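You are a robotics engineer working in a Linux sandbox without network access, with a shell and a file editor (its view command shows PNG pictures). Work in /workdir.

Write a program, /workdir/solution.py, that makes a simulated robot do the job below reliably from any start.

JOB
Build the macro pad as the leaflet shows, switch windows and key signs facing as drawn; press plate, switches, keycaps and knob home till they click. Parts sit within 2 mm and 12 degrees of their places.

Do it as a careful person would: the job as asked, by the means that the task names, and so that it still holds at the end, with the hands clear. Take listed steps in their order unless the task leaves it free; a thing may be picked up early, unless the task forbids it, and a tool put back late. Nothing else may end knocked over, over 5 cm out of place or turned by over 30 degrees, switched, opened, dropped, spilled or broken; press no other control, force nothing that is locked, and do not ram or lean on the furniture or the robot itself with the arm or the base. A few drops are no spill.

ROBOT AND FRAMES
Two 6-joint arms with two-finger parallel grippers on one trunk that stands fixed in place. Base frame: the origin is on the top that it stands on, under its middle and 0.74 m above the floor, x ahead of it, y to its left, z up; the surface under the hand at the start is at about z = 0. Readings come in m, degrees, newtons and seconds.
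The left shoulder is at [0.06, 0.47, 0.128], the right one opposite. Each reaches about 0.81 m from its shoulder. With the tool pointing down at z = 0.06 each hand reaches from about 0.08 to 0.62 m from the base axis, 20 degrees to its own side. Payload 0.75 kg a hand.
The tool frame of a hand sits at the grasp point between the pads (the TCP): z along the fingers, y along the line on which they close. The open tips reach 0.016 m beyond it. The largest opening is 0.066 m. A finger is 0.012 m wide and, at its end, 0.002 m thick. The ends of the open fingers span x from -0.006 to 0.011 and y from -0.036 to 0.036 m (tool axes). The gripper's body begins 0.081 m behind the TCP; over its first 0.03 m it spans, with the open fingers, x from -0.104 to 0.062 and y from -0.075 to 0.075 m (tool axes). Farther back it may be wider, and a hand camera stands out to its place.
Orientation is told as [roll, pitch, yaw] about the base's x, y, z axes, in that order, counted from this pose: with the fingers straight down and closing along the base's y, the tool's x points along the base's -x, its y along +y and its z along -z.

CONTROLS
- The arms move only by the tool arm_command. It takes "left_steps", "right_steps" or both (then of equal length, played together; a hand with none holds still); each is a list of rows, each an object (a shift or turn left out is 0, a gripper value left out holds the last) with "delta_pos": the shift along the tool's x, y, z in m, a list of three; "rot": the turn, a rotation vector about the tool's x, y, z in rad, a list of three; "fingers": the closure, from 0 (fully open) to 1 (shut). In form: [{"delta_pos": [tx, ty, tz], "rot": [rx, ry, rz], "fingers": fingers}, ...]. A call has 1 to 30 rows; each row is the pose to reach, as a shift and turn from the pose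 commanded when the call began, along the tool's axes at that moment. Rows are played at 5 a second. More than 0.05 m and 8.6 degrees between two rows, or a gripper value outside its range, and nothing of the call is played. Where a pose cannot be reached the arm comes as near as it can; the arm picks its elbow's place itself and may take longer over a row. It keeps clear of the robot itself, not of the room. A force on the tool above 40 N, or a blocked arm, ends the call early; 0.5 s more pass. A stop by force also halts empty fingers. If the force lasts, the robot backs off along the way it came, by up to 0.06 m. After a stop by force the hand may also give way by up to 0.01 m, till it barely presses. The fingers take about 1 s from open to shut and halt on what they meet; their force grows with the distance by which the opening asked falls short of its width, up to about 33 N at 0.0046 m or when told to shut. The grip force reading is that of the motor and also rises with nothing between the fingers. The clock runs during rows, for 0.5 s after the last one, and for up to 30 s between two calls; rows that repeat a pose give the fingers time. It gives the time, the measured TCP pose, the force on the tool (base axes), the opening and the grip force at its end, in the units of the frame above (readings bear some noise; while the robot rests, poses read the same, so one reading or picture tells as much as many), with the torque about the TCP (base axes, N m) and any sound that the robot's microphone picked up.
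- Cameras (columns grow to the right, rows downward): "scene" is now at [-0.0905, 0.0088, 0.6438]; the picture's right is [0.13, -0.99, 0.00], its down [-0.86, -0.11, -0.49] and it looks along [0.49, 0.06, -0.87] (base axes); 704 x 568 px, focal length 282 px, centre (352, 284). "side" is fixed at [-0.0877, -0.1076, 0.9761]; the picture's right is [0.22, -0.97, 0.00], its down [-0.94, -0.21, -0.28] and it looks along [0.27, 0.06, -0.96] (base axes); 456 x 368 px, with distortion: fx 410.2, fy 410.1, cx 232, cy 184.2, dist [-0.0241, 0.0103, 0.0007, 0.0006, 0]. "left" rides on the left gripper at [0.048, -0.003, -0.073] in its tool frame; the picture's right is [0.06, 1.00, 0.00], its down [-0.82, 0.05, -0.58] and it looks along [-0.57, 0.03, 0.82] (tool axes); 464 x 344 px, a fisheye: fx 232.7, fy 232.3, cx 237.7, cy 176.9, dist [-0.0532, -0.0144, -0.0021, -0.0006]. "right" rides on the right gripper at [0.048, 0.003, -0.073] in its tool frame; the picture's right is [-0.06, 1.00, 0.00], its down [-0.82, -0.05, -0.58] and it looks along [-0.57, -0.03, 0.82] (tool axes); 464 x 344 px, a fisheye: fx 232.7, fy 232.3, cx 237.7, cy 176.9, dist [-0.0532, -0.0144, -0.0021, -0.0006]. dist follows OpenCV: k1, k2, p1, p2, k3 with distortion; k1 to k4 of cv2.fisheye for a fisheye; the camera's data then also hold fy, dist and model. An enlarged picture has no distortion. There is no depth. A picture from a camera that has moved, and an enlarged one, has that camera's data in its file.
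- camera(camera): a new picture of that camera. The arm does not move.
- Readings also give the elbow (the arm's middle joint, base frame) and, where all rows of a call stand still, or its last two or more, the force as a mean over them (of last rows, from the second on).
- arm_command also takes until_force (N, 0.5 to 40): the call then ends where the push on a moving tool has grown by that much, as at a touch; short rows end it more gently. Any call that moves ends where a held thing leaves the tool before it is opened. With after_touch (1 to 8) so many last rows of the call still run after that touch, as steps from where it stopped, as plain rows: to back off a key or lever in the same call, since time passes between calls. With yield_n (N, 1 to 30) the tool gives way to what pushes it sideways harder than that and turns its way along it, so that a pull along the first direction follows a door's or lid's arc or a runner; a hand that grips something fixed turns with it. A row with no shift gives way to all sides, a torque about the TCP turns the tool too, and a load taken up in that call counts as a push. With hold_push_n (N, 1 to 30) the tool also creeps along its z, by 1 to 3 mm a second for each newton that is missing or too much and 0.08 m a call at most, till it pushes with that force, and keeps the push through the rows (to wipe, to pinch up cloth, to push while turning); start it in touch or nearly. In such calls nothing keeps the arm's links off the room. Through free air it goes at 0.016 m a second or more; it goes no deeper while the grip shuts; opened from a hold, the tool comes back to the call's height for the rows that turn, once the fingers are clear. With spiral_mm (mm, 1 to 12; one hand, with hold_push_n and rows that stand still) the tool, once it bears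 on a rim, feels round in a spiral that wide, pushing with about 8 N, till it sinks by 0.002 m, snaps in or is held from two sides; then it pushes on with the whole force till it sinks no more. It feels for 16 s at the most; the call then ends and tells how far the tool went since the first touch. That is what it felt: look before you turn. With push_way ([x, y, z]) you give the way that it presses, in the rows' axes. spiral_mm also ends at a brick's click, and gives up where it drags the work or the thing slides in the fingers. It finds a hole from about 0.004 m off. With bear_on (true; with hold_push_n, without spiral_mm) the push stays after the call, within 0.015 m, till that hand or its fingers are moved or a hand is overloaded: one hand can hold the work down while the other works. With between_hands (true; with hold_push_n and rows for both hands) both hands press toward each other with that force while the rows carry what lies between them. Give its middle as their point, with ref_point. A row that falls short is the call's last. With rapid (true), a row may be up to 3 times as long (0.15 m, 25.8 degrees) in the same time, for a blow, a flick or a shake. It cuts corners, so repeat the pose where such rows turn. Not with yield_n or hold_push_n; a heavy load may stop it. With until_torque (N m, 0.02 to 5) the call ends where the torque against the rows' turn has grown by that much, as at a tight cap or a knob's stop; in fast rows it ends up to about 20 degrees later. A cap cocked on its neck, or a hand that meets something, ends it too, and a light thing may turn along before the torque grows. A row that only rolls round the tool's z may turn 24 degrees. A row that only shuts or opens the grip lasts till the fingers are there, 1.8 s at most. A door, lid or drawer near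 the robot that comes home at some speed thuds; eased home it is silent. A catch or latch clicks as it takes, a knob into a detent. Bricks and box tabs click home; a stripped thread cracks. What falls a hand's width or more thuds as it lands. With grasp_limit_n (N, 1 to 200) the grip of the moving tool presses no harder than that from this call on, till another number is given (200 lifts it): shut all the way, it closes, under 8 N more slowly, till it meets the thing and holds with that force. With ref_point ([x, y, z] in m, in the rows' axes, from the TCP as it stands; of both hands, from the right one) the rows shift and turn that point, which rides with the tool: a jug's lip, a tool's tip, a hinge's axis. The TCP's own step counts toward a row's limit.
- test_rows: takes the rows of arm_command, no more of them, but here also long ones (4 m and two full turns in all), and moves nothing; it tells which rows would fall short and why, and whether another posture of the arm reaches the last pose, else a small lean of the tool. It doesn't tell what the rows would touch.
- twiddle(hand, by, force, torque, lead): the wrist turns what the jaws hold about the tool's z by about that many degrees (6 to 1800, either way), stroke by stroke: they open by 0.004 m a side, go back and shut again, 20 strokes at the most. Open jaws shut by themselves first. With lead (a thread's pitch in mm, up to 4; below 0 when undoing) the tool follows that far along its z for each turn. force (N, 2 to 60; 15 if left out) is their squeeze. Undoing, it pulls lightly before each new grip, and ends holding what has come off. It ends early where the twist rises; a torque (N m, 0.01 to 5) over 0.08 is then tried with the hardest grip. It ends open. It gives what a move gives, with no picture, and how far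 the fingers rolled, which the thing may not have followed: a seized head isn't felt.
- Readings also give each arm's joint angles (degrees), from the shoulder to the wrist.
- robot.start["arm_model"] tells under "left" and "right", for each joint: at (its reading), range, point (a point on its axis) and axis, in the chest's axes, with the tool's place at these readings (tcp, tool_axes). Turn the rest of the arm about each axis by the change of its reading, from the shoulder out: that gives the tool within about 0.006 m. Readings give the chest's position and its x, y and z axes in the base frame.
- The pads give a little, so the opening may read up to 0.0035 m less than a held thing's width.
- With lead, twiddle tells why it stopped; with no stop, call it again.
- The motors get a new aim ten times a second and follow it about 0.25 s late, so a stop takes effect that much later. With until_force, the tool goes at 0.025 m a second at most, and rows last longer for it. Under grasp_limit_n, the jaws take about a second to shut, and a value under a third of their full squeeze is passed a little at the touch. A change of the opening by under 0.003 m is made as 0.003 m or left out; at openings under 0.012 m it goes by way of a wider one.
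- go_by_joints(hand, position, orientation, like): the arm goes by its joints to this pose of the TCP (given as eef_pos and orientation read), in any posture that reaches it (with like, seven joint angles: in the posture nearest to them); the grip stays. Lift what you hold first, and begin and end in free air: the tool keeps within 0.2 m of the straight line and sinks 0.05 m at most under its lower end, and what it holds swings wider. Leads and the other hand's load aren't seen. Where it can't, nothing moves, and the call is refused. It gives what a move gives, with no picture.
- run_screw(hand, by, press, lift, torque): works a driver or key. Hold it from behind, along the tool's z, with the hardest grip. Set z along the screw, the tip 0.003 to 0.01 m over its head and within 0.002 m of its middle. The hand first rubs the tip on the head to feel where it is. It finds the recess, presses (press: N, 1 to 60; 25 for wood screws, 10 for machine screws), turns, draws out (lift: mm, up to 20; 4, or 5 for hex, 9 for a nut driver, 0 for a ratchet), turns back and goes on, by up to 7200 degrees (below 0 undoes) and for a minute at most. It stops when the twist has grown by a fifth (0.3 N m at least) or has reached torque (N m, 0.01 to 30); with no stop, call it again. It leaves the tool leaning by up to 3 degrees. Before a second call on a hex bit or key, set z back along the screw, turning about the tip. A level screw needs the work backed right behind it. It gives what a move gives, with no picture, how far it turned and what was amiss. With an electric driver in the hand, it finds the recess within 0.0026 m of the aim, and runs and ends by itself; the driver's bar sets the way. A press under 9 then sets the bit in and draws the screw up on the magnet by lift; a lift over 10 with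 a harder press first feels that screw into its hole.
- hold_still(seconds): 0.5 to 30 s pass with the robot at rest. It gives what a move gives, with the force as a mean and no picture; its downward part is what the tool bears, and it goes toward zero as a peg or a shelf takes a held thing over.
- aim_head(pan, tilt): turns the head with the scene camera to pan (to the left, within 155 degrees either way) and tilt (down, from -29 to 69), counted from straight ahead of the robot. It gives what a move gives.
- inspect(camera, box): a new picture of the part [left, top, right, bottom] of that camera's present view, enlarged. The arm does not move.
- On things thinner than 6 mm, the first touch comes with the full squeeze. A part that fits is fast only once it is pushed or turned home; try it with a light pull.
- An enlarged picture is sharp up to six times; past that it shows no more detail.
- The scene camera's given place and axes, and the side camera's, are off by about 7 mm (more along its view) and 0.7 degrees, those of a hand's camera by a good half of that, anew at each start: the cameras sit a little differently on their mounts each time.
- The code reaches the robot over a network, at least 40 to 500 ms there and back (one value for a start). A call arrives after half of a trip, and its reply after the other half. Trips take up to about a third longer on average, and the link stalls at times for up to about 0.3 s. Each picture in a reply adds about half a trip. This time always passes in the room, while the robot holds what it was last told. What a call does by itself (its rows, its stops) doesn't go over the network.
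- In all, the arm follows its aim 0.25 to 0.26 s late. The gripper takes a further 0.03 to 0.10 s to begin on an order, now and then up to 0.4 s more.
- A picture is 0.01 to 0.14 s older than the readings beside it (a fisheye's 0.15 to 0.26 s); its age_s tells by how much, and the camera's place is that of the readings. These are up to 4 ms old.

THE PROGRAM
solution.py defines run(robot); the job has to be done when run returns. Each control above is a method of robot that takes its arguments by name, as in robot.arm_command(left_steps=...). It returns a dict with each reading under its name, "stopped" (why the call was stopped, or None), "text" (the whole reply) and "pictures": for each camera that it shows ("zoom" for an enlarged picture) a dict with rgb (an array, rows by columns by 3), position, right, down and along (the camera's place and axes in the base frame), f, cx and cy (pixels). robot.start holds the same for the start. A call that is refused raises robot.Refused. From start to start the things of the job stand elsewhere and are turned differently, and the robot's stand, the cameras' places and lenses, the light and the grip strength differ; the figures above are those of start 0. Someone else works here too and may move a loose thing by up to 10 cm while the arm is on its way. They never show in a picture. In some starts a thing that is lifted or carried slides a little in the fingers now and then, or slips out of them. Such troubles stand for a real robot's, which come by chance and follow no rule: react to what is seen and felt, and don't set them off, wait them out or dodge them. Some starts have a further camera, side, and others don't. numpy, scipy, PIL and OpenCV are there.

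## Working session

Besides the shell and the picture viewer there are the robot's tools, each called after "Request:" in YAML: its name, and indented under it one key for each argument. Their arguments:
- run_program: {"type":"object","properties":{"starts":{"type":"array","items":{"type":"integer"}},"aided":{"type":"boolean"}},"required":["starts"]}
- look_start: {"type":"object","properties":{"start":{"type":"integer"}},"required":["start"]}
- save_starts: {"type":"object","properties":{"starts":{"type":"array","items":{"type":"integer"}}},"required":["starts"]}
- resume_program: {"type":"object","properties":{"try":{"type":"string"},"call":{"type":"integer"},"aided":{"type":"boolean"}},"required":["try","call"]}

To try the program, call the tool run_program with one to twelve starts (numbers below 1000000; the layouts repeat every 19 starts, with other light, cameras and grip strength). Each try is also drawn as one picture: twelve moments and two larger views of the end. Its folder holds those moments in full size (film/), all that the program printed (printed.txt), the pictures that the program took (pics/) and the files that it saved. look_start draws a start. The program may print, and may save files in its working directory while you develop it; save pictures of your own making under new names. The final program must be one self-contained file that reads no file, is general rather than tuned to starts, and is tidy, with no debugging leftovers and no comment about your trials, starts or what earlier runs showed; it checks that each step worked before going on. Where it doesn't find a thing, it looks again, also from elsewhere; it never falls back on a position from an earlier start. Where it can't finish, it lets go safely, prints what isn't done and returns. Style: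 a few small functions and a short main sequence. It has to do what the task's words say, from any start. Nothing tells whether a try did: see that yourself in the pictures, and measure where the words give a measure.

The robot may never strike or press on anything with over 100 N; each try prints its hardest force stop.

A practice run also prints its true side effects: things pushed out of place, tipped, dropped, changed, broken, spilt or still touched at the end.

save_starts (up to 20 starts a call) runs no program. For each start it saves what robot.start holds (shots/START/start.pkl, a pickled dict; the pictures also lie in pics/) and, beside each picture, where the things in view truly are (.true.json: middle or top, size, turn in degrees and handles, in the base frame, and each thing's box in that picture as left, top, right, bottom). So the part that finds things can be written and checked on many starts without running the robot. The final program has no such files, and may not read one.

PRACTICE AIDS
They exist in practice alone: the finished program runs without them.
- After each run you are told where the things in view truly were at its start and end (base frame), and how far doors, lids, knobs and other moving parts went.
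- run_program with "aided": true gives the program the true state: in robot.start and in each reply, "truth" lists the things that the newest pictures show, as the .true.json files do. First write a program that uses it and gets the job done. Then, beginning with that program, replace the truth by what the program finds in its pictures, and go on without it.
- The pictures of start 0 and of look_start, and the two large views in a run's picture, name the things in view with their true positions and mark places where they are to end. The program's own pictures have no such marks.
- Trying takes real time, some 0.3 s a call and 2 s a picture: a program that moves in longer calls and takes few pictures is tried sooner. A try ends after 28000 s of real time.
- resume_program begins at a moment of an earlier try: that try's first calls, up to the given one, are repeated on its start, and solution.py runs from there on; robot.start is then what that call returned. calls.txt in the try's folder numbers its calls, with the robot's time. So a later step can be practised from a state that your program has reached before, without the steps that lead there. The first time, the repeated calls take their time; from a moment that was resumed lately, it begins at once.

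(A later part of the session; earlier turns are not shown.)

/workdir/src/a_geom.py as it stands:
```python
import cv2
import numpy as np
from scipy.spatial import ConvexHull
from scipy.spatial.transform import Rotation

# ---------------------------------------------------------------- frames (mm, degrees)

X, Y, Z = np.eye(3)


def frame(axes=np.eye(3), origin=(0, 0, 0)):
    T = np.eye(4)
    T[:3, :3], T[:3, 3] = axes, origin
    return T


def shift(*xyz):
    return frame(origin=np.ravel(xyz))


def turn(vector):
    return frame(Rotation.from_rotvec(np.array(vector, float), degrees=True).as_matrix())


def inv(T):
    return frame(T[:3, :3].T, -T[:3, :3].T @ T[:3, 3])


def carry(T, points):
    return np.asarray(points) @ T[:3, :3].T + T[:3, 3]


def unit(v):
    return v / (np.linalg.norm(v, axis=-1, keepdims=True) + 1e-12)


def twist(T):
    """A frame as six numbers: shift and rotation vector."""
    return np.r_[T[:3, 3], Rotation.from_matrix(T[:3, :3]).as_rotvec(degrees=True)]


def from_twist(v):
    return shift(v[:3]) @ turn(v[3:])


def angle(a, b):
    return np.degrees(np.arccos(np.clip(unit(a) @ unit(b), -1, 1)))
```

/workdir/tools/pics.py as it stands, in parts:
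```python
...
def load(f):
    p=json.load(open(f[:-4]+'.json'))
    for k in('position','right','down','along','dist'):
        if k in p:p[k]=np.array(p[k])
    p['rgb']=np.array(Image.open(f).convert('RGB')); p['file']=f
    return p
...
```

View /tmp/a.png

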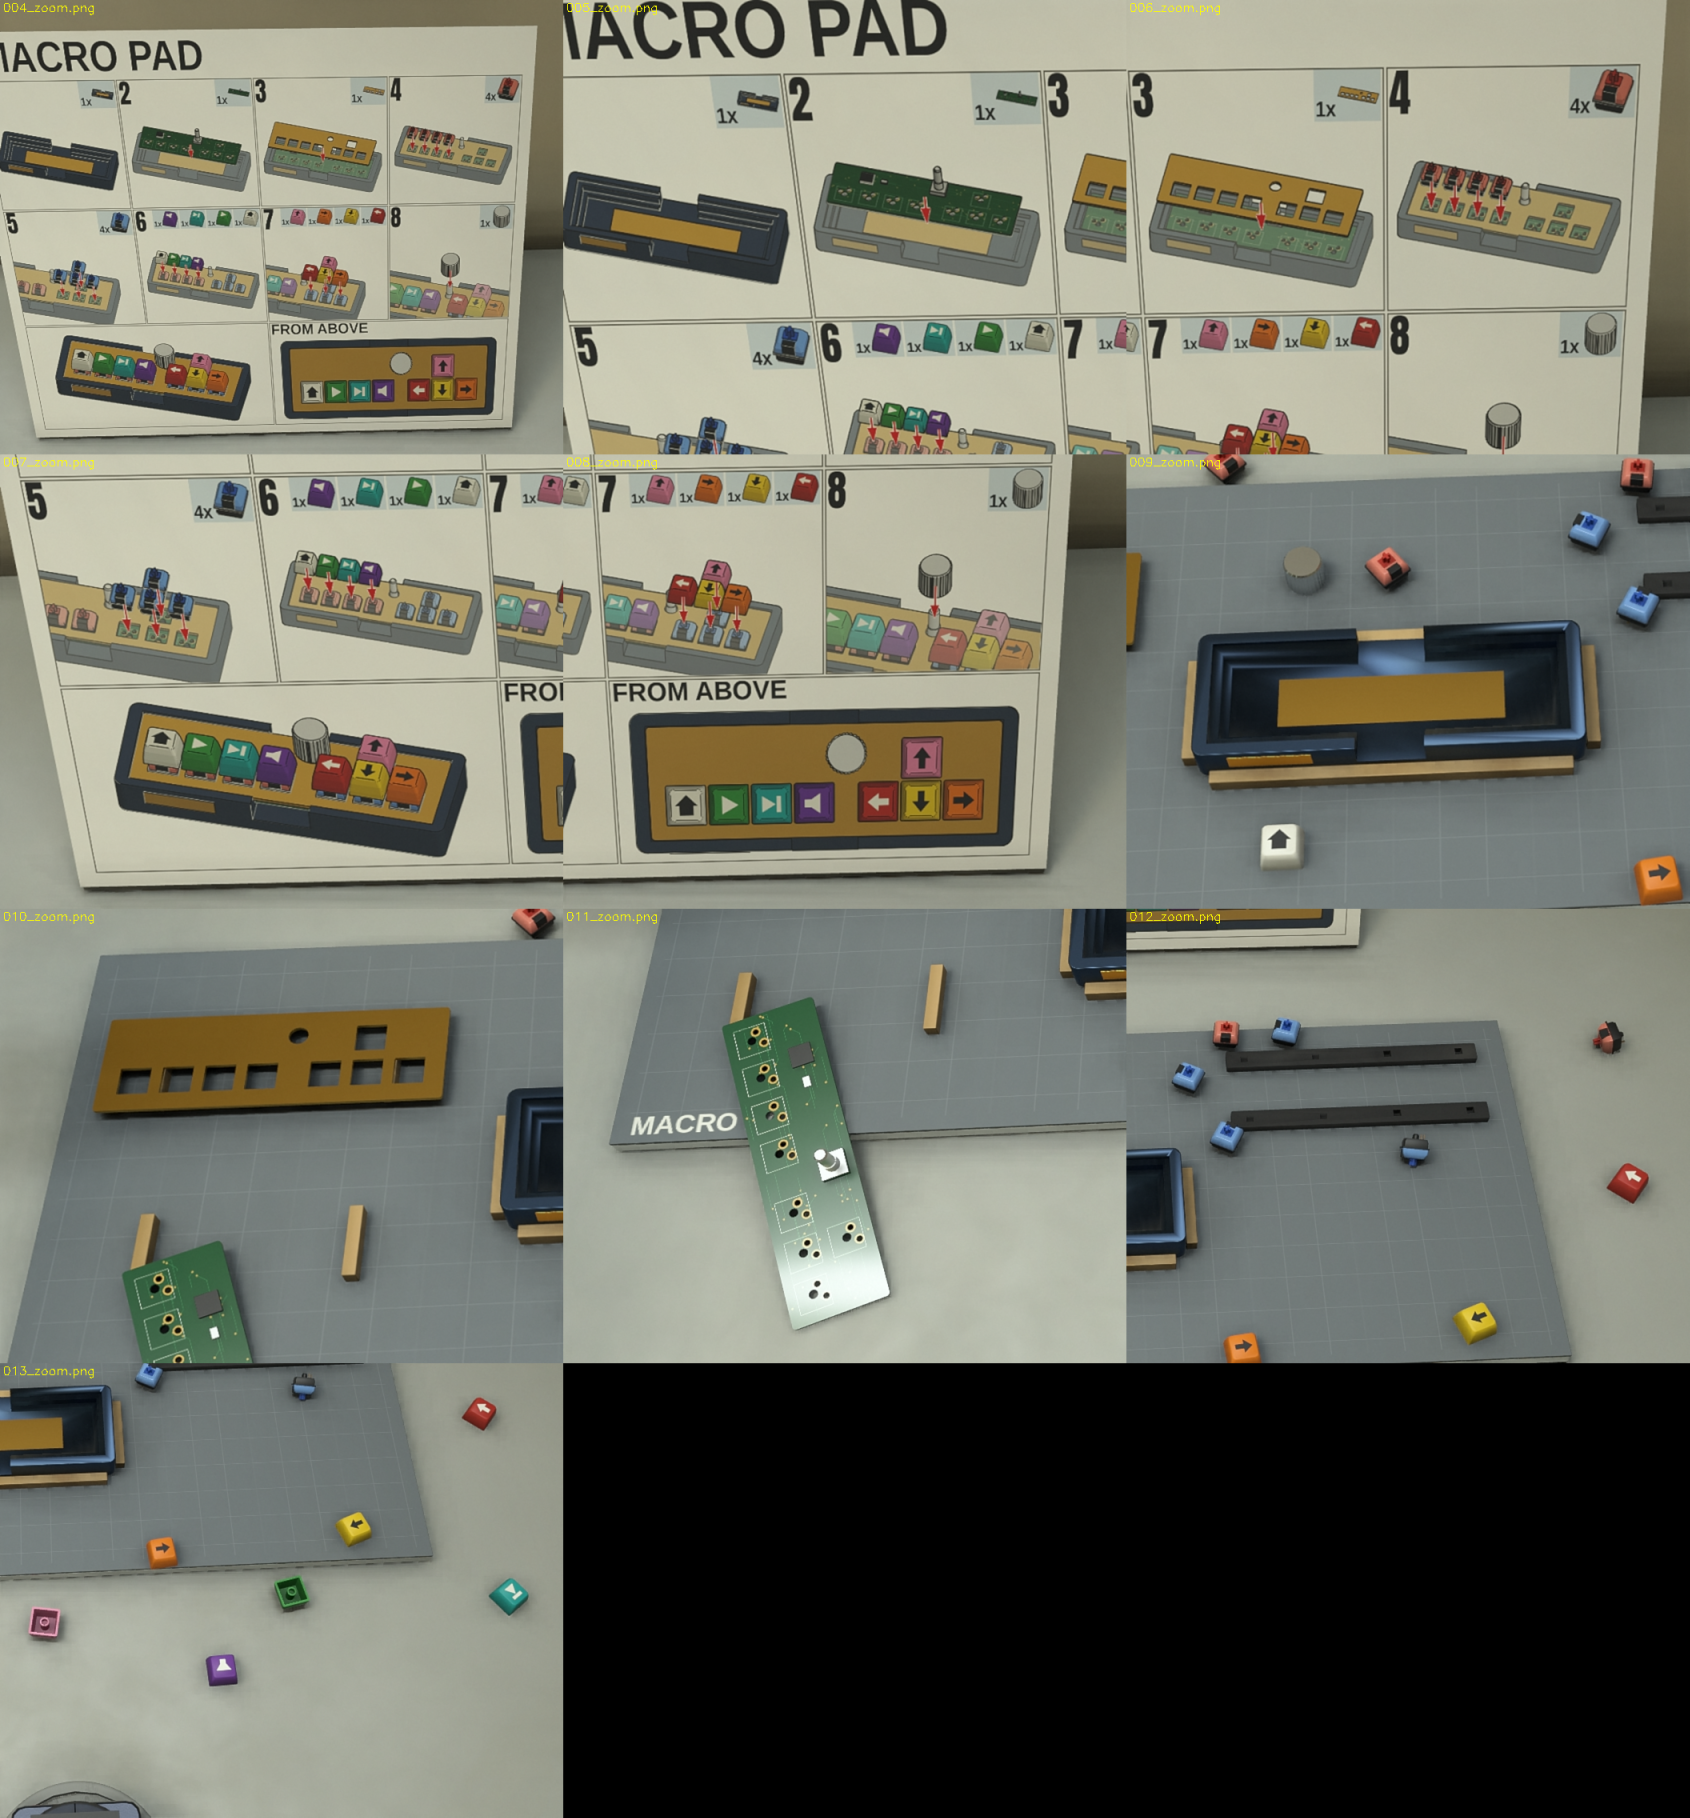

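```bash
cd /workdir && export OMP_NUM_THREADS=1 && cat > /tmp/k.py <<'E'
import pickle,numpy as np
np.set_printoptions(precision=4,suppress=True,linewidth=150)
for n in (0,5):
    s=pickle.load(open(f'shots/{n}/start.pkl','rb'))
    print([k for k in s])
    for h in('left','right'):
        m=s['arm_model'][h]
        for k in m: print(h,k,np.array(m[k]).tolist())
        print(s[h+'_eef_pos'],s[h+'_orientation'],s[h+'_joint angles'],s['chest position'])
E
python /tmp/k.py; cat solution.py | tail -40
```

```text
['stopped', 'text', 'time_s', 'left_eef_pos', 'left_orientation', 'left_ft_force', 'left_torque', 'left_gripper_width', 'left_gripper_force', 'left_joint angles', 'left_elbow', 'right_eef_pos', 'right_orientation', 'right_ft_force', 'right_torque', 'right_gripper_width', 'right_gripper_force', 'right_joint angles', 'right_elbow', 'chest position', 'chest axes', 'head pan, tilt', 'pictures', 'arm_model']
left at [56.51, 49.34, 0.0, 12.95, 0.02, 119.01, 56.19]
left range [[-175.0, 175.0], [-104.0, 70.0], [0.0, 0.0], [2.0, 178.0], [-175.0, 175.0], [-105.0, 126.0], [-175.0, 175.0]]
left point [[0.06, 0.47, -0.048], [0.06, 0.47, 0.0], [0.06, 0.47, 0.0], [0.207, 0.2478, 0.1503], [0.3047, 0.1002, 0.2433], [0.3535, 0.0263, 0.2898], [0.3522, 0.0283, 0.1851]]
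left axis [[0.0, 0.0, -1.0], [0.834, 0.5517, 0.0], [0.0, 0.0, 0.0], [0.834, 0.5517, 0.0], [-0.4885, 0.7384, -0.465], [0.8341, 0.5516, -0.0003], [0.0128, -0.0187, 0.9997]]
left slides [False, False, False, False, False, False, False]
left tcp [0.351, 0.0301, 0.0901]
left tool_axes [[-0.9999, 0.005, 0.0121], [0.0052, 0.9998, 0.0187], [-0.012, 0.0187, -0.9998]]
[0.3511, 0.0302, 0.2179] [1.1, 0.7, -0.3] [56.5, 49.3, 0.0, 12.9, 0.0, 119.0, 56.2] [0.0, 0.0001, 0.1281]
right at [36.69, -6.77, 0.0, 76.15, 0.09, 111.47, 36.57]
right range [[-175.0, 175.0], [-104.0, 70.0], [0.0, 0.0], [2.0, 178.0], [-175.0, 175.0], [-105.0, 126.0], [-175.0, 175.0]]
right point [[0.06, -0.47, -0.048], [0.06, -0.47, 0.0], [0.06, -0.47, 0.0], [0.0791, -0.4558, 0.305], [0.2292, -0.344, 0.3754], [0.3042, -0.288, 0.4106], [0.3029, -0.2888, 0.3059]]
right axis [[0.0, 0.0, 1.0], [-0.5975, 0.8019, 0.0], [0.0, 0.0, 0.0], [-0.5975, 0.8019, 0.0], [0.7505, 0.5592, 0.3522], [-0.5979, 0.8015, 0.0015], [-0.0128, -0.0077, -0.9999]]
right slides [False, False, False, False, False, False, False]
right tcp [0.3017, -0.2896, 0.2109]
right tool_axes [[-0.9999, -0.0019, 0.012], [-0.002, 1.0, -0.0077], [-0.012, -0.0077, -0.9999]]
[0.3018, -0.2896, 0.3388] [-0.4, 0.7, 0.1] [36.7, -6.8, 0.0, 76.1, 0.1, 111.5, 36.6] [0.0, 0.0001, 0.1281]
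['stopped', 'text', 'time_s', 'left_eef_pos', 'left_orientation', 'left_ft_force', 'left_torque', 'left_gripper_width', 'left_gripper_force', 'left_joint angles', 'left_elbow', 'right_eef_pos', 'right_orientation', 'right_ft_force', 'right_torque', 'right_gripper_width', 'right_gripper_force', 'right_joint angles', 'right_elbow', 'chest position', 'chest axes', 'head pan, tilt', 'pictures', 'arm_model']
left at [50.55, 10.94, 0.0, 63.3, 0.08, 106.62, 50.28]
left range [[-175.0, 175.0], [-104.0, 70.0], [0.0, 0.0], [2.0, 178.0], [-175.0, 175.0], [-105.0, 126.0], [-175.0, 175.0]]
left point [[0.06, 0.47, -0.048], [0.06, 0.47, 0.0], [0.06, 0.47, 0.0], [0.1333, 0.3809, 0.2833], [0.2556, 0.2323, 0.3376], [0.3167, 0.1579, 0.3648], [0.3156, 0.1591, 0.2601]]
left axis [[0.0, 0.0, -1.0], [0.7722, 0.6353, 0.0], [0.0, 0.0, 0.0], [0.7722, 0.6353, 0.0], [-0.6114, 0.7432, -0.2717], [0.7725, 0.6351, -0.0013], [0.0105, -0.0107, 0.9999]]
left slides [False, False, False, False, False, False, False]
left tcp [0.3147, 0.1601, 0.1651]
left tool_axes [[-0.9999, 0.0043, 0.0098], [0.0044, 0.9999, 0.0107], [-0.0097, 0.0107, -0.9999]]
[0.3147, 0.1603, 0.2932] [0.6, 0.6, -0.2] [50.6, 10.9, 0.0, 63.3, 0.1, 106.6, 50.3] [-0.0001, 0.0, 0.1279]
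right at [60.54, 17.96, 0.0, 55.42, 0.02, 107.49, 60.22]
right range [[-175.0, 175.0], [-104.0, 70.0], [0.0, 0.0], [2.0, 178.0], [-175.0, 175.0], [-105.0, 126.0], [-175.0, 175.0]]
right point [[0.06, -0.47, -0.048], [0.06, -0.47, 0.0], [0.06, -0.47, 0.0], [0.1333, -0.3401, 0.2671], [0.2276, -0.1733, 0.3243], [0.2747, -0.0898, 0.3529], [0.2739, -0.0912, 0.2482]]
right axis [[0.0, 0.0, 1.0], [-0.8707, 0.4918, 0.0], [0.0, 0.0, 0.0], [-0.8707, 0.4918, 0.0], [0.4712, 0.8343, 0.2861], [-0.8708, 0.4917, 0.0003], [-0.0077, -0.013, -0.9999]]
right slides [False, False, False, False, False, False, False]
right tcp [0.2732, -0.0924, 0.1532]
right tool_axes [[-1.0, -0.0049, 0.007], [-0.005, 0.9999, -0.0129], [-0.0069, -0.013, -0.9999]]
[0.2733, -0.0924, 0.2812] [-0.7, 0.4, 0.3] [60.5, 18.0, 0.0, 55.4, 0.0, 107.5, 60.2] [-0.0001, 0.0, 0.1279]
        n=int(np.ceil(np.abs(qb-qa).max()/100))
        for i in range(1,n+1):
            t=i/n; s.go(frame(s.fk(qa+t*(qb-qa))[0][:3,:3],pa+t*(G[:3,3]-pa)))
        return s.last
    def grip(s,w,n=1,**k): return s.rows([{'fingers':float(np.clip(1-w/66,0,1))}]*n,**k)
    def px(s,P):
        x,y,z=carry(inv(s.mount),P); p=s.lens; r=np.hypot(x,y); t=np.arctan2(r,z); k=p['dist']; td=t*(1+k[0]*t**2+k[1]*t**4+k[2]*t**6+k[3]*t**8)
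        return p['f']*td*x/r+p['cx'],p['fy']*td*y/r+p['cy']
    def snap(s,name,P,w):
        u,v=s.px(P); u=np.clip(u,w/2,464-w/2); v=np.clip(v,w/2,344-w/2)
        r=s.robot.inspect(camera=s.hand,box=[float(x) for x in(u-w/2,v-w/2,u+w/2,v+w/2)]); p=r['pictures']['zoom']
        LOG.append(dict(name=name,cam=s.hand,pic=p,read={k:v for k,v in s.last.items() if k!='pictures'},truth=r.get('truth'),mount=s.mount))
        return p
    def lookat(s,name,P,w): return s.snap(name,carry(inv(s.T),P),w)
def tool(p,yaw=0,pitch=0,roll=0): return shift(p)@turn(Z*yaw)@turn(Y*pitch)@turn(X*roll)@DOWN
def run(robot):
    try: main(robot)
    finally: pickle.dump(LOG,open('log.pkl','wb'))
def sync(A,p,yaw=0,pitch=0,roll=0):
    G=tool(p,yaw,pitch,roll); rpy=Rotation.from_matrix(G[:3,:3]@R0).as_euler('xyz',degrees=True)
    A.last=A.robot.go_by_joints(hand=A.hand,position=(G[:3,3]/1000).tolist(),orientation=rpy.tolist()); A.cmd=G; return G
def play(A,Gs,fingers=None,**k):
    rows=[]
    for G in Gs:
        v=twist(inv(A.cmd)@G); rows.append({'delta_pos':(v[:3]/1000).tolist(),'rot':np.radians(v[3:]).tolist()})
        if fingers is not None: rows[-1]['fingers']=fingers
    A.rows(rows,**k); A.cmd=Gs[-1]; return A.last
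def rec(A,name,**k): LOG.append(dict(name=name,cam=A.hand,cmd=A.cmd.copy(),read={k:v for k,v in A.last.items() if k not in('pictures','truth')},**k))
def main(robot):
    L=Arm(robot,'left'); R=Arm(robot,'right')
    LOG.append(dict(start={k:v for k,v in robot.start.items()}))
    sync(R,[300,-420,150])
    for A,p,yaw in ((L,[280,80,80],-90),(R,[330,-200,80],0)):
        G=sync(A,p,yaw); rec(A,'sync'); q0=A.ik(G)
        for t in (1,2,4):
            A.last=robot.hold_still(seconds=t); rec(A,'hold')
        for j in range(6):
            for d in [.5,1,1.5,2,1.6,1.2,.8,.4,0,-.5,-1,-2,-1.6,-1.2,-.8,-.4,0]:
                q=q0.copy(); q[j]+=d; play(A,[G@inv(A.fk(q0)[0])@A.fk(q)[0]]*2); rec(A,'ramp',j=j,d=d)
        if A is L: sync(L,[300,420,150])
```

```bash
cd /workdir && export OMP_NUM_THREADS=1 && cat > /tmp/k.py <<'E'
import pickle,numpy as np
exec(open('src/a_geom.py').read())
np.set_printoptions(precision=2,suppress=True,linewidth=170)
R0=np.diag([-1.,1,-1])
def readT(r,hand): return frame(Rotation.from_euler('xyz',r[hand+'_orientation'],degrees=True).as_matrix()@R0,1000*np.array(r[hand+'_eef_pos']))
def ik(T,S):
    w=T[:3,3]-200*T[:3,2]-S; q1=np.degrees(np.arctan2(w[1],w[0])); d=np.linalg.norm(w); a=np.hypot(60,300)
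    up=np.degrees(np.arctan2(np.hypot(*w[:2]),w[2]))
    q2=up-np.degrees(np.arccos((a*a+d*d-300**2)/(2*a*d)))-np.degrees(np.arctan2(60,300))
    f=up+np.degrees(np.arccos((300**2+d*d-a*a)/(600*d)))
    return np.r_[q1,q2,f-q2,Rotation.from_matrix((inv(turn(Z*q1)@turn(Y*f))@T)[:3,:3]).as_euler('ZYZ',degrees=True)]
L=pickle.load(open('runs/010_start1/log.pkl','rb'))
last=None
for l in L[1:110]:
    h=l['cam']; S=np.array([60,470 if h=='left' else -470,128.])
    q=ik(readT(l['read'],h),S); c=ik(l['cmd'],S)
    if last is None: last=q
    print(l['name'],l.get('j'),l.get('d'),'q',q-last,'e',c-q,np.array(l['read'][h+'_ft_force']))
print(q,l['read'][h+'_joint angles']); print(l['read']['text'])
E
python /tmp/k.py
```

```text
sync None None q [0. 0. 0. 0. 0. 0.] e [ 0.   -0.28 -0.    0.02 -0.3   0.39] [ 1.  -0.6  1.7]
hold None None q [ 0.05 -0.02  0.11  0.   -0.09  0.05] e [-0.05 -0.26 -0.11  0.02 -0.21  0.35] [-0.1 -0.2  1.4]
hold None None q [ 0.02  0.05  0.23  0.05 -0.19  0.  ] e [-0.02 -0.33 -0.23 -0.03 -0.11  0.39] [0.5 0.9 1.5]
hold None None q [-0.02  0.12  0.27  0.1  -0.22 -0.05] e [ 0.02 -0.41 -0.28 -0.08 -0.08  0.45] [0.5 0.2 0.7]
ramp 0 0.5 q [-0.49  0.17  0.18  0.16 -0.09  0.25] e [-0.01 -0.45 -0.19 -0.14 -0.21  0.14] [ 0.   1.5 -0.4]
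ramp 0 1 q [-0.96  0.19  0.24  0.16 -0.16  0.09] e [-0.04 -0.47 -0.24 -0.14 -0.14  0.31] [-1.4  1.2  1. ]
ramp 0 1.5 q [-1.46  0.23  0.29  0.12 -0.12  0.19] e [-0.04 -0.51 -0.3  -0.1  -0.18  0.2 ] [-1.5  3.1 -1. ]
ramp 0 2 q [-1.86  0.21  0.25  0.11 -0.29  0.2 ] e [-0.14 -0.49 -0.26 -0.09 -0.01  0.2 ] [ 1.7 -0.8  1.9]
ramp 0 1.6 q [-1.84  0.2   0.31  0.11 -0.34  0.42] e [ 0.24 -0.48 -0.31 -0.09  0.04 -0.02] [ 0.6 -2.7  1.1]
ramp 0 1.2 q [-1.35  0.26  0.24  0.16 -0.24  0.39] e [ 0.15 -0.54 -0.25 -0.14 -0.06  0.  ] [-1.2  1.8 -0.8]
ramp 0 0.8 q [-0.92  0.22  0.35  0.11 -0.39  0.44] e [ 0.12 -0.5  -0.35 -0.09  0.09 -0.04] [ 1.3 -3.3  0.6]
ramp 0 0.4 q [-0.72  0.28  0.32  0.25 -0.4   0.29] e [ 0.32 -0.56 -0.33 -0.23  0.1   0.11] [-1.1  1.  -0.3]
ramp 0 0 q [-0.18  0.2   0.54  0.26 -0.53  0.33] e [ 0.18 -0.48 -0.54 -0.23  0.23  0.07] [ 1.9 -1.8  0.9]
ramp 0 -0.5 q [ 0.4   0.22  0.56  0.26 -0.58  0.4 ] e [ 0.1  -0.51 -0.57 -0.24  0.28 -0.01] [ 0.9 -1.4  0.4]
ramp 0 -1 q [ 0.91  0.25  0.53  0.26 -0.56  0.42] e [ 0.09 -0.53 -0.53 -0.24  0.26 -0.02] [-0.4 -1.  -0.3]
ramp 0 -2 q [ 1.88  0.29  0.49  0.16 -0.51  0.52] e [ 0.12 -0.57 -0.49 -0.14  0.21 -0.12] [ 1.3 -1.4  0.8]
ramp 0 -1.6 q [ 1.63  0.31  0.44  0.21 -0.41  0.25] e [-0.03 -0.59 -0.45 -0.19  0.11  0.15] [ 0.1 -0.3  1.1]
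ramp 0 -1.2 q [ 1.39  0.34  0.44  0.22 -0.43  0.41] e [-0.19 -0.62 -0.44 -0.19  0.13 -0.02] [-0.5  1.8 -0.1]
ramp 0 -0.8 q [ 0.95  0.32  0.44  0.21 -0.41  0.37] e [-0.15 -0.6  -0.44 -0.19  0.11  0.02] [0.3 0.4 0.3]
ramp 0 -0.4 q [ 0.62  0.28  0.5   0.21 -0.43  0.34] e [-0.22 -0.56 -0.5  -0.19  0.13  0.05] [-1.   0.5  0.4]
ramp 0 0 q [ 0.21  0.32  0.48  0.21 -0.45  0.33] e [-0.21 -0.6  -0.48 -0.19  0.15  0.06] [-1.3  0.3  0.1]
ramp 1 0.5 q [ 0.23  0.53  0.51  0.09 -0.28  0.39] e [-0.23 -0.31 -0.52 -0.07 -0.01  0.  ] [-2.4  3.5  0.5]
ramp 1 1 q [ 0.2   1.    0.56 -0.03 -0.4   0.4 ] e [-0.2  -0.28 -0.56  0.05  0.1  -0.01] [-1.3  2.3  0.9]
ramp 1 1.5 q [ 0.2   1.69  0.5   0.07 -0.26  0.55] e [-0.2  -0.47 -0.5  -0.05 -0.04 -0.16] [-1.3  5.6  0. ]
ramp 1 2 q [ 0.13  2.06  0.48  0.03 -0.26  0.39] e [-0.13 -0.34 -0.48 -0.01 -0.04  0.  ] [-1.7  2.3  0.7]
ramp 1 1.6 q [ 0.11  2.13  0.37  0.08 -0.13  0.34] e [-0.11 -0.81 -0.37 -0.06 -0.17  0.05] [-1.8  3.1 -0.3]
ramp 1 1.2 q [ 0.12  2.08  0.41  0.03 -0.21  0.38] e [-0.12 -1.16 -0.41 -0.01 -0.09  0.01] [-0.1 -3.  -0.6]
ramp 1 0.8 q [ 0.1   2.04  0.44  0.08 -0.11  0.34] e [-0.1  -1.52 -0.44 -0.06 -0.19  0.05] [-1.6  1.4 -3.2]
ramp 1 0.4 q [-0.1   2.07  0.32  0.22  0.01  0.09] e [ 0.1  -1.95 -0.33 -0.19 -0.31  0.3 ] [ 0.8 -1.3 -2.4]
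ramp 1 0 q [-0.07  1.48  0.48  0.18 -0.22  0.14] e [ 0.07 -1.76 -0.49 -0.16 -0.08  0.25] [ 1.1 -2.4 -2.7]
ramp 1 -0.5 q [-0.07  1.09  0.38  0.2  -0.31  0.15] e [ 0.07 -1.87 -0.38 -0.18  0.01  0.25] [ 2.1 -3.6 -1.1]
ramp 1 -1 q [-0.02  0.38  0.33  0.12 -0.32  0.24] e [ 0.02 -1.66 -0.33 -0.1   0.02  0.16] [ 2.8 -4.6 -0.5]
ramp 1 -2 q [-0.06 -0.51  0.35  0.17 -0.38  0.18] e [ 0.06 -1.77 -0.35 -0.15  0.08  0.21] [ 1.  -1.8 -2.4]
ramp 1 -1.6 q [-0.06 -0.53  0.33  0.17 -0.34  0.18] e [ 0.06 -1.35 -0.33 -0.15  0.05  0.21] [ 1.3 -0.8 -1.6]
ramp 1 -1.2 q [-0.04 -0.53  0.3   0.13 -0.17  0.21] e [ 0.04 -0.95 -0.3  -0.1  -0.13  0.18] [-1.   0.9 -1.3]
ramp 1 -0.8 q [-0.09 -0.53  0.29  0.21 -0.44  0.14] e [ 0.09 -0.55 -0.29 -0.19  0.14  0.26] [0.  0.2 1.5]
ramp 1 -0.4 q [-0.04 -0.27  0.3   0.03 -0.4   0.25] e [ 0.04 -0.41 -0.31 -0.01  0.1   0.15] [0.4 1.4 1. ]
ramp 1 0 q [-0.06  0.33  0.34  0.03 -0.22  0.23] e [ 0.06 -0.61 -0.35 -0.   -0.08  0.16] [-2.5  3.5 -0.2]
ramp 2 0.5 q [-0.05  0.35  0.65  0.03 -0.56  0.24] e [ 0.05 -0.63 -0.16 -0.    0.26  0.16] [ 1.  -2.2  1. ]
ramp 2 1 q [-0.04  0.3   0.77 -0.   -0.27  0.26] e [ 0.04 -0.58  0.22  0.03 -0.03  0.14] [ 1.4 -2.2  0.9]
ramp 2 1.5 q [-0.04  0.42  1.15 -0.02 -0.18  0.25] e [ 0.04 -0.7   0.35  0.04 -0.11  0.14] [ 0.3 -1.4  0.6]
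ramp 2 2 q [-0.06  0.39  1.78  0.01 -0.11  0.21] e [ 0.06 -0.67  0.22  0.01 -0.19  0.18] [ 1.4 -1.6  1.2]
ramp 2 1.6 q [-0.07  0.36  1.87  0.01 -0.17  0.2 ] e [ 0.07 -0.64 -0.28  0.01 -0.13  0.19] [-0.3  0.4  0.9]
ramp 2 1.2 q [-0.06  0.38  1.57  0.05 -0.02  0.2 ] e [ 0.06 -0.66 -0.37 -0.03 -0.27  0.2 ] [-2.5  4.  -0.4]
ramp 2 0.8 q [-0.04  0.39  1.48  0.04 -0.17  0.23] e [ 0.04 -0.67 -0.68 -0.02 -0.13  0.17] [-0.5  1.2  0. ]
ramp 2 0.4 q [-0.08  0.42  1.05  0.07 -0.13  0.18] e [ 0.08 -0.7  -0.65 -0.05 -0.17  0.21] [-1.7  2.8 -1.4]
ramp 2 0 q [-0.06  0.41  0.73  0.01 -0.11  0.23] e [ 0.06 -0.69 -0.73  0.01 -0.19  0.16] [-1.1  2.8 -1.1]
ramp 2 -0.5 q [-0.06  0.41 -0.06 -0.03  0.01  0.25] e [ 0.06 -0.69 -0.44  0.05 -0.31  0.14] [-1.  -0.1 -0.8]
ramp 2 -1 q [-0.06  0.39 -0.3   0.   -0.09  0.24] e [ 0.06 -0.67 -0.7   0.02 -0.21  0.15] [-2.1  3.1 -1.5]
ramp 2 -2 q [-0.05  0.44 -1.46  0.14  0.03  0.3 ] e [ 0.05 -0.72 -0.55 -0.12 -0.33  0.1 ] [-1.2  3.4 -1.5]
ramp 2 -1.6 q [-0.03  0.4  -1.42  0.09 -0.06  0.34] e [ 0.03 -0.68 -0.18 -0.07 -0.24  0.05] [-1.2  2.   0.4]
ramp 2 -1.2 q [-0.04  0.49 -1.3   0.01  0.    0.35] e [ 0.04 -0.77  0.1   0.01 -0.3   0.04] [0.5 1.8 0.4]
ramp 2 -0.8 q [-0.06  0.39 -0.66  0.03 -0.09  0.43] e [ 0.06 -0.67 -0.14 -0.01 -0.21 -0.04] [ 0.9 -3.3  1.2]
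ramp 2 -0.4 q [ 0.    0.39 -0.52  0.09 -0.14  0.47] e [-0.   -0.67  0.12 -0.06 -0.16 -0.08] [ 0.9 -1.9  1.1]
ramp 2 0 q [-0.02  0.48 -0.21  0.02 -0.04  0.57] e [ 0.02 -0.76  0.21  0.   -0.26 -0.17] [ 0.8 -2.7  0.6]
ramp 3 0.5 q [-0.01  0.45 -0.15 -0.46 -0.06  0.55] e [ 0.01 -0.73  0.15 -0.02 -0.24 -0.15] [ 1.2 -0.4  1. ]
ramp 3 1 q [-0.    0.46 -0.08 -0.94 -0.12  0.43] e [ 0.   -0.74  0.08 -0.04 -0.18 -0.03] [ 0.5 -1.6  1.9]
ramp 3 1.5 q [ 0.03  0.45  0.05 -1.36 -0.12  0.61] e [-0.03 -0.73 -0.05 -0.11 -0.18 -0.22] [ 1.6 -2.2  1.4]
ramp 3 2 q [-0.    0.47  0.01 -1.7  -0.04  0.5 ] e [ 0.   -0.75 -0.01 -0.28 -0.26 -0.1 ] [-0.6 -0.7  0.5]
ramp 3 1.6 q [ 0.06  0.46  0.04 -1.7  -0.07  0.46] e [-0.06 -0.74 -0.04  0.12 -0.23 -0.07] [0.  0.7 0.1]
ramp 3 1.2 q [ 0.08  0.45  0.15 -1.22 -0.19  0.41] e [-0.08 -0.73 -0.15  0.04 -0.11 -0.02] [-0.5 -0.9  1.1]
ramp 3 0.8 q [ 0.05  0.46  0.13 -0.69 -0.11  0.19] e [-0.05 -0.74 -0.14 -0.08 -0.19  0.2 ] [ 0.7 -1.6  0.6]
ramp 3 0.4 q [ 0.09  0.47  0.15 -0.21 -0.16  0.27] e [-0.09 -0.75 -0.16 -0.16 -0.13  0.13] [ 1.1 -0.6  0.4]
ramp 3 0 q [ 0.1   0.46  0.19 -0.21 -0.19  0.37] e [-0.1  -0.74 -0.19  0.23 -0.11  0.02] [ 0.3 -1.2 -0.4]
ramp 3 -0.5 q [ 0.06  0.46  0.19  0.32 -0.13  0.44] e [-0.06 -0.74 -0.19  0.2  -0.17 -0.05] [ 0.3  0.  -0.3]
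ramp 3 -1 q [ 0.08  0.46  0.14  0.8  -0.11  0.2 ] e [-0.08 -0.74 -0.15  0.22 -0.19  0.2 ] [-0.5 -0.1 -0.9]
ramp 3 -2 q [ 0.03  0.48  0.15  1.9  -0.15  0.27] e [-0.03 -0.76 -0.15  0.12 -0.15  0.12] [ 1.2 -1.4  0.5]
ramp 3 -1.6 q [ 0.04  0.47  0.18  1.9  -0.17  0.28] e [-0.04 -0.75 -0.19 -0.28 -0.13  0.11] [0.6 0.9 0.5]
ramp 3 -1.2 q [ 0.02  0.44  0.23  1.43 -0.16  0.43] e [-0.02 -0.72 -0.23 -0.21 -0.14 -0.03] [-1.   0.5 -0.4]
ramp 3 -0.8 q [0.03 0.52 0.09 1.   0.   0.48] e [-0.03 -0.8  -0.1  -0.18 -0.3  -0.09] [-1.   0.5  0.3]
ramp 3 -0.4 q [0.05 0.53 0.06 0.52 0.06 0.46] e [-0.05 -0.81 -0.07 -0.1  -0.35 -0.07] [-0.7  0.7  0.3]
ramp 3 0 q [ 0.06  0.42  0.25 -0.15 -0.13  0.61] e [-0.06 -0.7  -0.26  0.18 -0.17 -0.21] [ 2.1 -1.4  0.7]
ramp 4 0.5 q [ 0.04  0.49  0.22 -0.05  0.01  0.45] e [-0.04 -0.77 -0.22  0.07  0.2  -0.06] [ 1.7 -3.3  0.9]
ramp 4 1 q [ 0.05  0.44  0.35 -0.    0.82  0.44] e [-0.05 -0.72 -0.36  0.02 -0.12 -0.04] [-1.2  1.6 -1.3]
ramp 4 1.5 q [0.05 0.45 0.33 0.1  1.   0.39] e [-0.05 -0.73 -0.34 -0.08  0.2   0.  ] [-1.5  0.7  0. ]
ramp 4 2 q [ 0.02  0.46  0.36 -0.02  1.38  0.5 ] e [-0.02 -0.74 -0.36  0.04  0.32 -0.11] [ 0.1 -1.1 -0.4]
ramp 4 1.6 q [-0.    0.49  0.31  0.03  1.48  0.46] e [ 0.   -0.77 -0.32 -0.01 -0.18 -0.06] [ 0.9 -0.9  0.2]
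ramp 4 1.2 q [ 0.02  0.49  0.32 -0.    0.8   0.41] e [-0.02 -0.77 -0.33  0.03  0.1  -0.01] [ 1.  -2.5  1.6]
ramp 4 0.8 q [ 0.02  0.5   0.33 -0.    0.78  0.41] e [-0.02 -0.78 -0.33  0.03 -0.28 -0.01] [-0.3  0.6  0. ]
ramp 4 0.4 q [ 0.03  0.48  0.34 -0.03  0.35  0.43] e [-0.03 -0.76 -0.34  0.05 -0.25 -0.03] [ 0.9 -1.   0.3]
ramp 4 0 q [ 0.01  0.51  0.32 -0.01 -0.24  0.41] e [-0.01 -0.79 -0.32  0.03 -0.06 -0.02] [ 0.6 -0.6  1.4]
ramp 4 -0.5 q [ 0.03  0.49  0.32 -0.04 -0.67  0.44] e [-0.03 -0.77 -0.32  0.06 -0.13 -0.05] [ 0.1 -1.3  0.3]
ramp 4 -1 q [ 0.04  0.43  0.43 -0.02 -1.31  0.45] e [-0.04 -0.71 -0.44  0.04  0.01 -0.05] [ 0.4 -1.5  1.4]
ramp 4 -2 q [ 0.03  0.45  0.38 -0.   -1.86  0.43] e [-0.03 -0.73 -0.38  0.02 -0.44 -0.04] [-1.   1.6  0.8]
ramp 4 -1.6 q [ 0.06  0.5   0.29 -0.06 -1.9   0.58] e [-0.06 -0.78 -0.29  0.08  0.   -0.18] [-0.7  0.9 -0.1]
ramp 4 -1.2 q [ 0.02  0.48  0.32  0.1  -1.65  0.48] e [-0.02 -0.76 -0.32 -0.08  0.15 -0.09] [ 0.7  0.1 -0.4]
ramp 4 -0.8 q [ 0.05  0.5   0.33  0.11 -1.46  0.51] e [-0.05 -0.78 -0.33 -0.09  0.36 -0.12] [ 1.  -1.2 -0.2]
ramp 4 -0.4 q [ 0.04  0.44  0.41  0.05 -0.98  0.52] e [-0.04 -0.72 -0.41 -0.03  0.28 -0.13] [-0.6  0.1 -1.2]
ramp 4 0 q [ 0.06  0.48  0.34  0.11 -0.64  0.62] e [-0.06 -0.76 -0.34 -0.09  0.34 -0.22] [-0.4 -0.4  0.1]
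ramp 5 0.5 q [ 0.06  0.45  0.43  0.12 -0.48  0.11] e [-0.06 -0.73 -0.43 -0.1   0.18 -0.22] [0.6 1.3 0.5]
ramp 5 1 q [ 0.06  0.44  0.45  0.11 -0.49 -0.08] e [-0.06 -0.72 -0.45 -0.09  0.19 -0.53] [ 1.6 -1.4  0.6]
ramp 5 1.5 q [ 0.04  0.48  0.41  0.15 -0.4  -1.01] e [-0.04 -0.76 -0.41 -0.12  0.1  -0.1 ] [ 0.4 -2.   1.2]
ramp 5 2 q [ 0.05  0.48  0.42  0.14 -0.41 -1.31] e [-0.05 -0.76 -0.42 -0.12  0.11 -0.3 ] [ 0.5 -1.3  0.9]
ramp 5 1.6 q [ 0.04  0.46  0.46  0.14 -0.43 -1.31] e [-0.04 -0.74 -0.46 -0.12  0.13  0.1 ] [ 0.7 -0.3 -0.3]
ramp 5 1.2 q [ 0.04  0.45  0.49  0.15 -0.45 -0.91] e [-0.05 -0.73 -0.5  -0.13  0.15  0.1 ] [ 0.4 -1.3 -0.5]
ramp 5 0.8 q [ 0.03  0.44  0.51  0.16 -0.46 -0.53] e [-0.03 -0.72 -0.51 -0.13  0.16  0.12] [ 0.3 -1.8  0.5]
ramp 5 0.4 q [ 0.03  0.42  0.53  0.17 -0.47 -0.03] e [-0.03 -0.7  -0.54 -0.15  0.17  0.02] [-0.5  1.1 -1.2]
ramp 5 0 q [ 0.03  0.44  0.49  0.18 -0.44  0.47] e [-0.03 -0.72 -0.49 -0.16  0.14 -0.07] [-0.4  1.1  0. ]
ramp 5 -0.5 q [ 0.03  0.44  0.49  0.18 -0.44  0.76] e [-0.03 -0.72 -0.49 -0.16  0.14  0.13] [ 0.3  1.  -0.6]
ramp 5 -1 q [ 0.02  0.46  0.46  0.19 -0.44  1.05] e [-0.02 -0.74 -0.47 -0.17  0.14  0.34] [-0.4  0.  -0.4]
ramp 5 -2 q [ 0.05  0.48  0.41  0.12 -0.35  2.4 ] e [-0.05 -0.76 -0.41 -0.1   0.05 -0.01] [-0.2  0.2 -0.8]
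ramp 5 -1.6 q [ 0.05  0.48  0.41  0.12 -0.35  2.11] e [-0.05 -0.76 -0.41 -0.1   0.05 -0.11] [0.3 0.8 0.2]
ramp 5 -1.2 q [ 0.04  0.47  0.42  0.11 -0.36  1.7 ] e [-0.04 -0.75 -0.42 -0.09  0.06 -0.11] [0.1 0.8 0.1]
ramp 5 -0.8 q [ 0.01  0.44  0.47  0.19 -0.43  1.34] e [-0.01 -0.72 -0.47 -0.17  0.13 -0.14] [-0.1  0.1 -0.8]
ramp 5 -0.4 q [ 0.01  0.45  0.43  0.19 -0.4   0.94] e [-0.01 -0.73 -0.44 -0.16  0.1  -0.14] [-1.1  0.6  0.1]
ramp 5 0 q [ 0.01  0.43  0.46  0.18 -0.41  0.65] e [-0.01 -0.71 -0.46 -0.16  0.11 -0.25] [ 0.4 -0.3  0.2]
sync None None q [105.46 -11.49  18.03   0.17  -5.71  15.67] e [ 0.12 -0.17 -0.86 -0.15 -0.38  0.29] [-3.3 -3.2 -1.1]
hold None None q [105.49 -11.33  17.84   0.09  -5.75  15.75] e [ 0.08 -0.34 -0.66 -0.07 -0.34  0.22] [-2.9 -2.8  0.7]
hold None None q [105.45 -11.29  17.72   0.17  -5.74  15.67] e [ 0.13 -0.38 -0.54 -0.15 -0.35  0.3 ] [-2.  -2.4  0.8]
[ 44.87  10.67 106.44   0.15  64.16  44.7 ] [44.9, 10.8, 0.0, 106.4, 0.2, 64.1, 44.6]
time_s: 134.2
left_eef_pos: [0.2996, 0.4194, 0.146]
left_orientation: [0.2, 1.0, -0.1]
left_ft_force: [2.9, -0.8, 0.2]
left_mean force: [2.9, -0.75, -0.14]
left_torque: [-0.03, -0.05, -0.02]
left_gripper_width: 0.0661
left_gripper_force: 0.1
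left_joint angles: [12.0, -18.6, 0.0, 125.2, 0.0, 74.4, 11.8]
left_elbow: [0.022, 0.478, 0.4311]
right_eef_pos: [0.3269, -0.2036, 0.075]
right_orientation: [-0.8, 1.0, 0.1]
right_ft_force: [-2.0, -2.4, 0.8]
right_mean force: [-2.28, -2.53, 0.28]
right_torque: [-0.04, 0.06, 0.02]
right_gripper_width: 0.0661
right_gripper_force: 0.0
right_joint angles: [44.9, 10.8, 0.0, 106.4, 0.2, 64.1, 44.6]
right_elbow: [0.141, -0.3889, 0.4119]
chest position: [-0.0, 0.0, 0.1281]
chest axes: [[1.0, 0.0, 0.0], [0.0, 1.0, 0.0], [0.0, 0.0, 1.0]]
head pan, tilt: [-2.8, 60.9]
```

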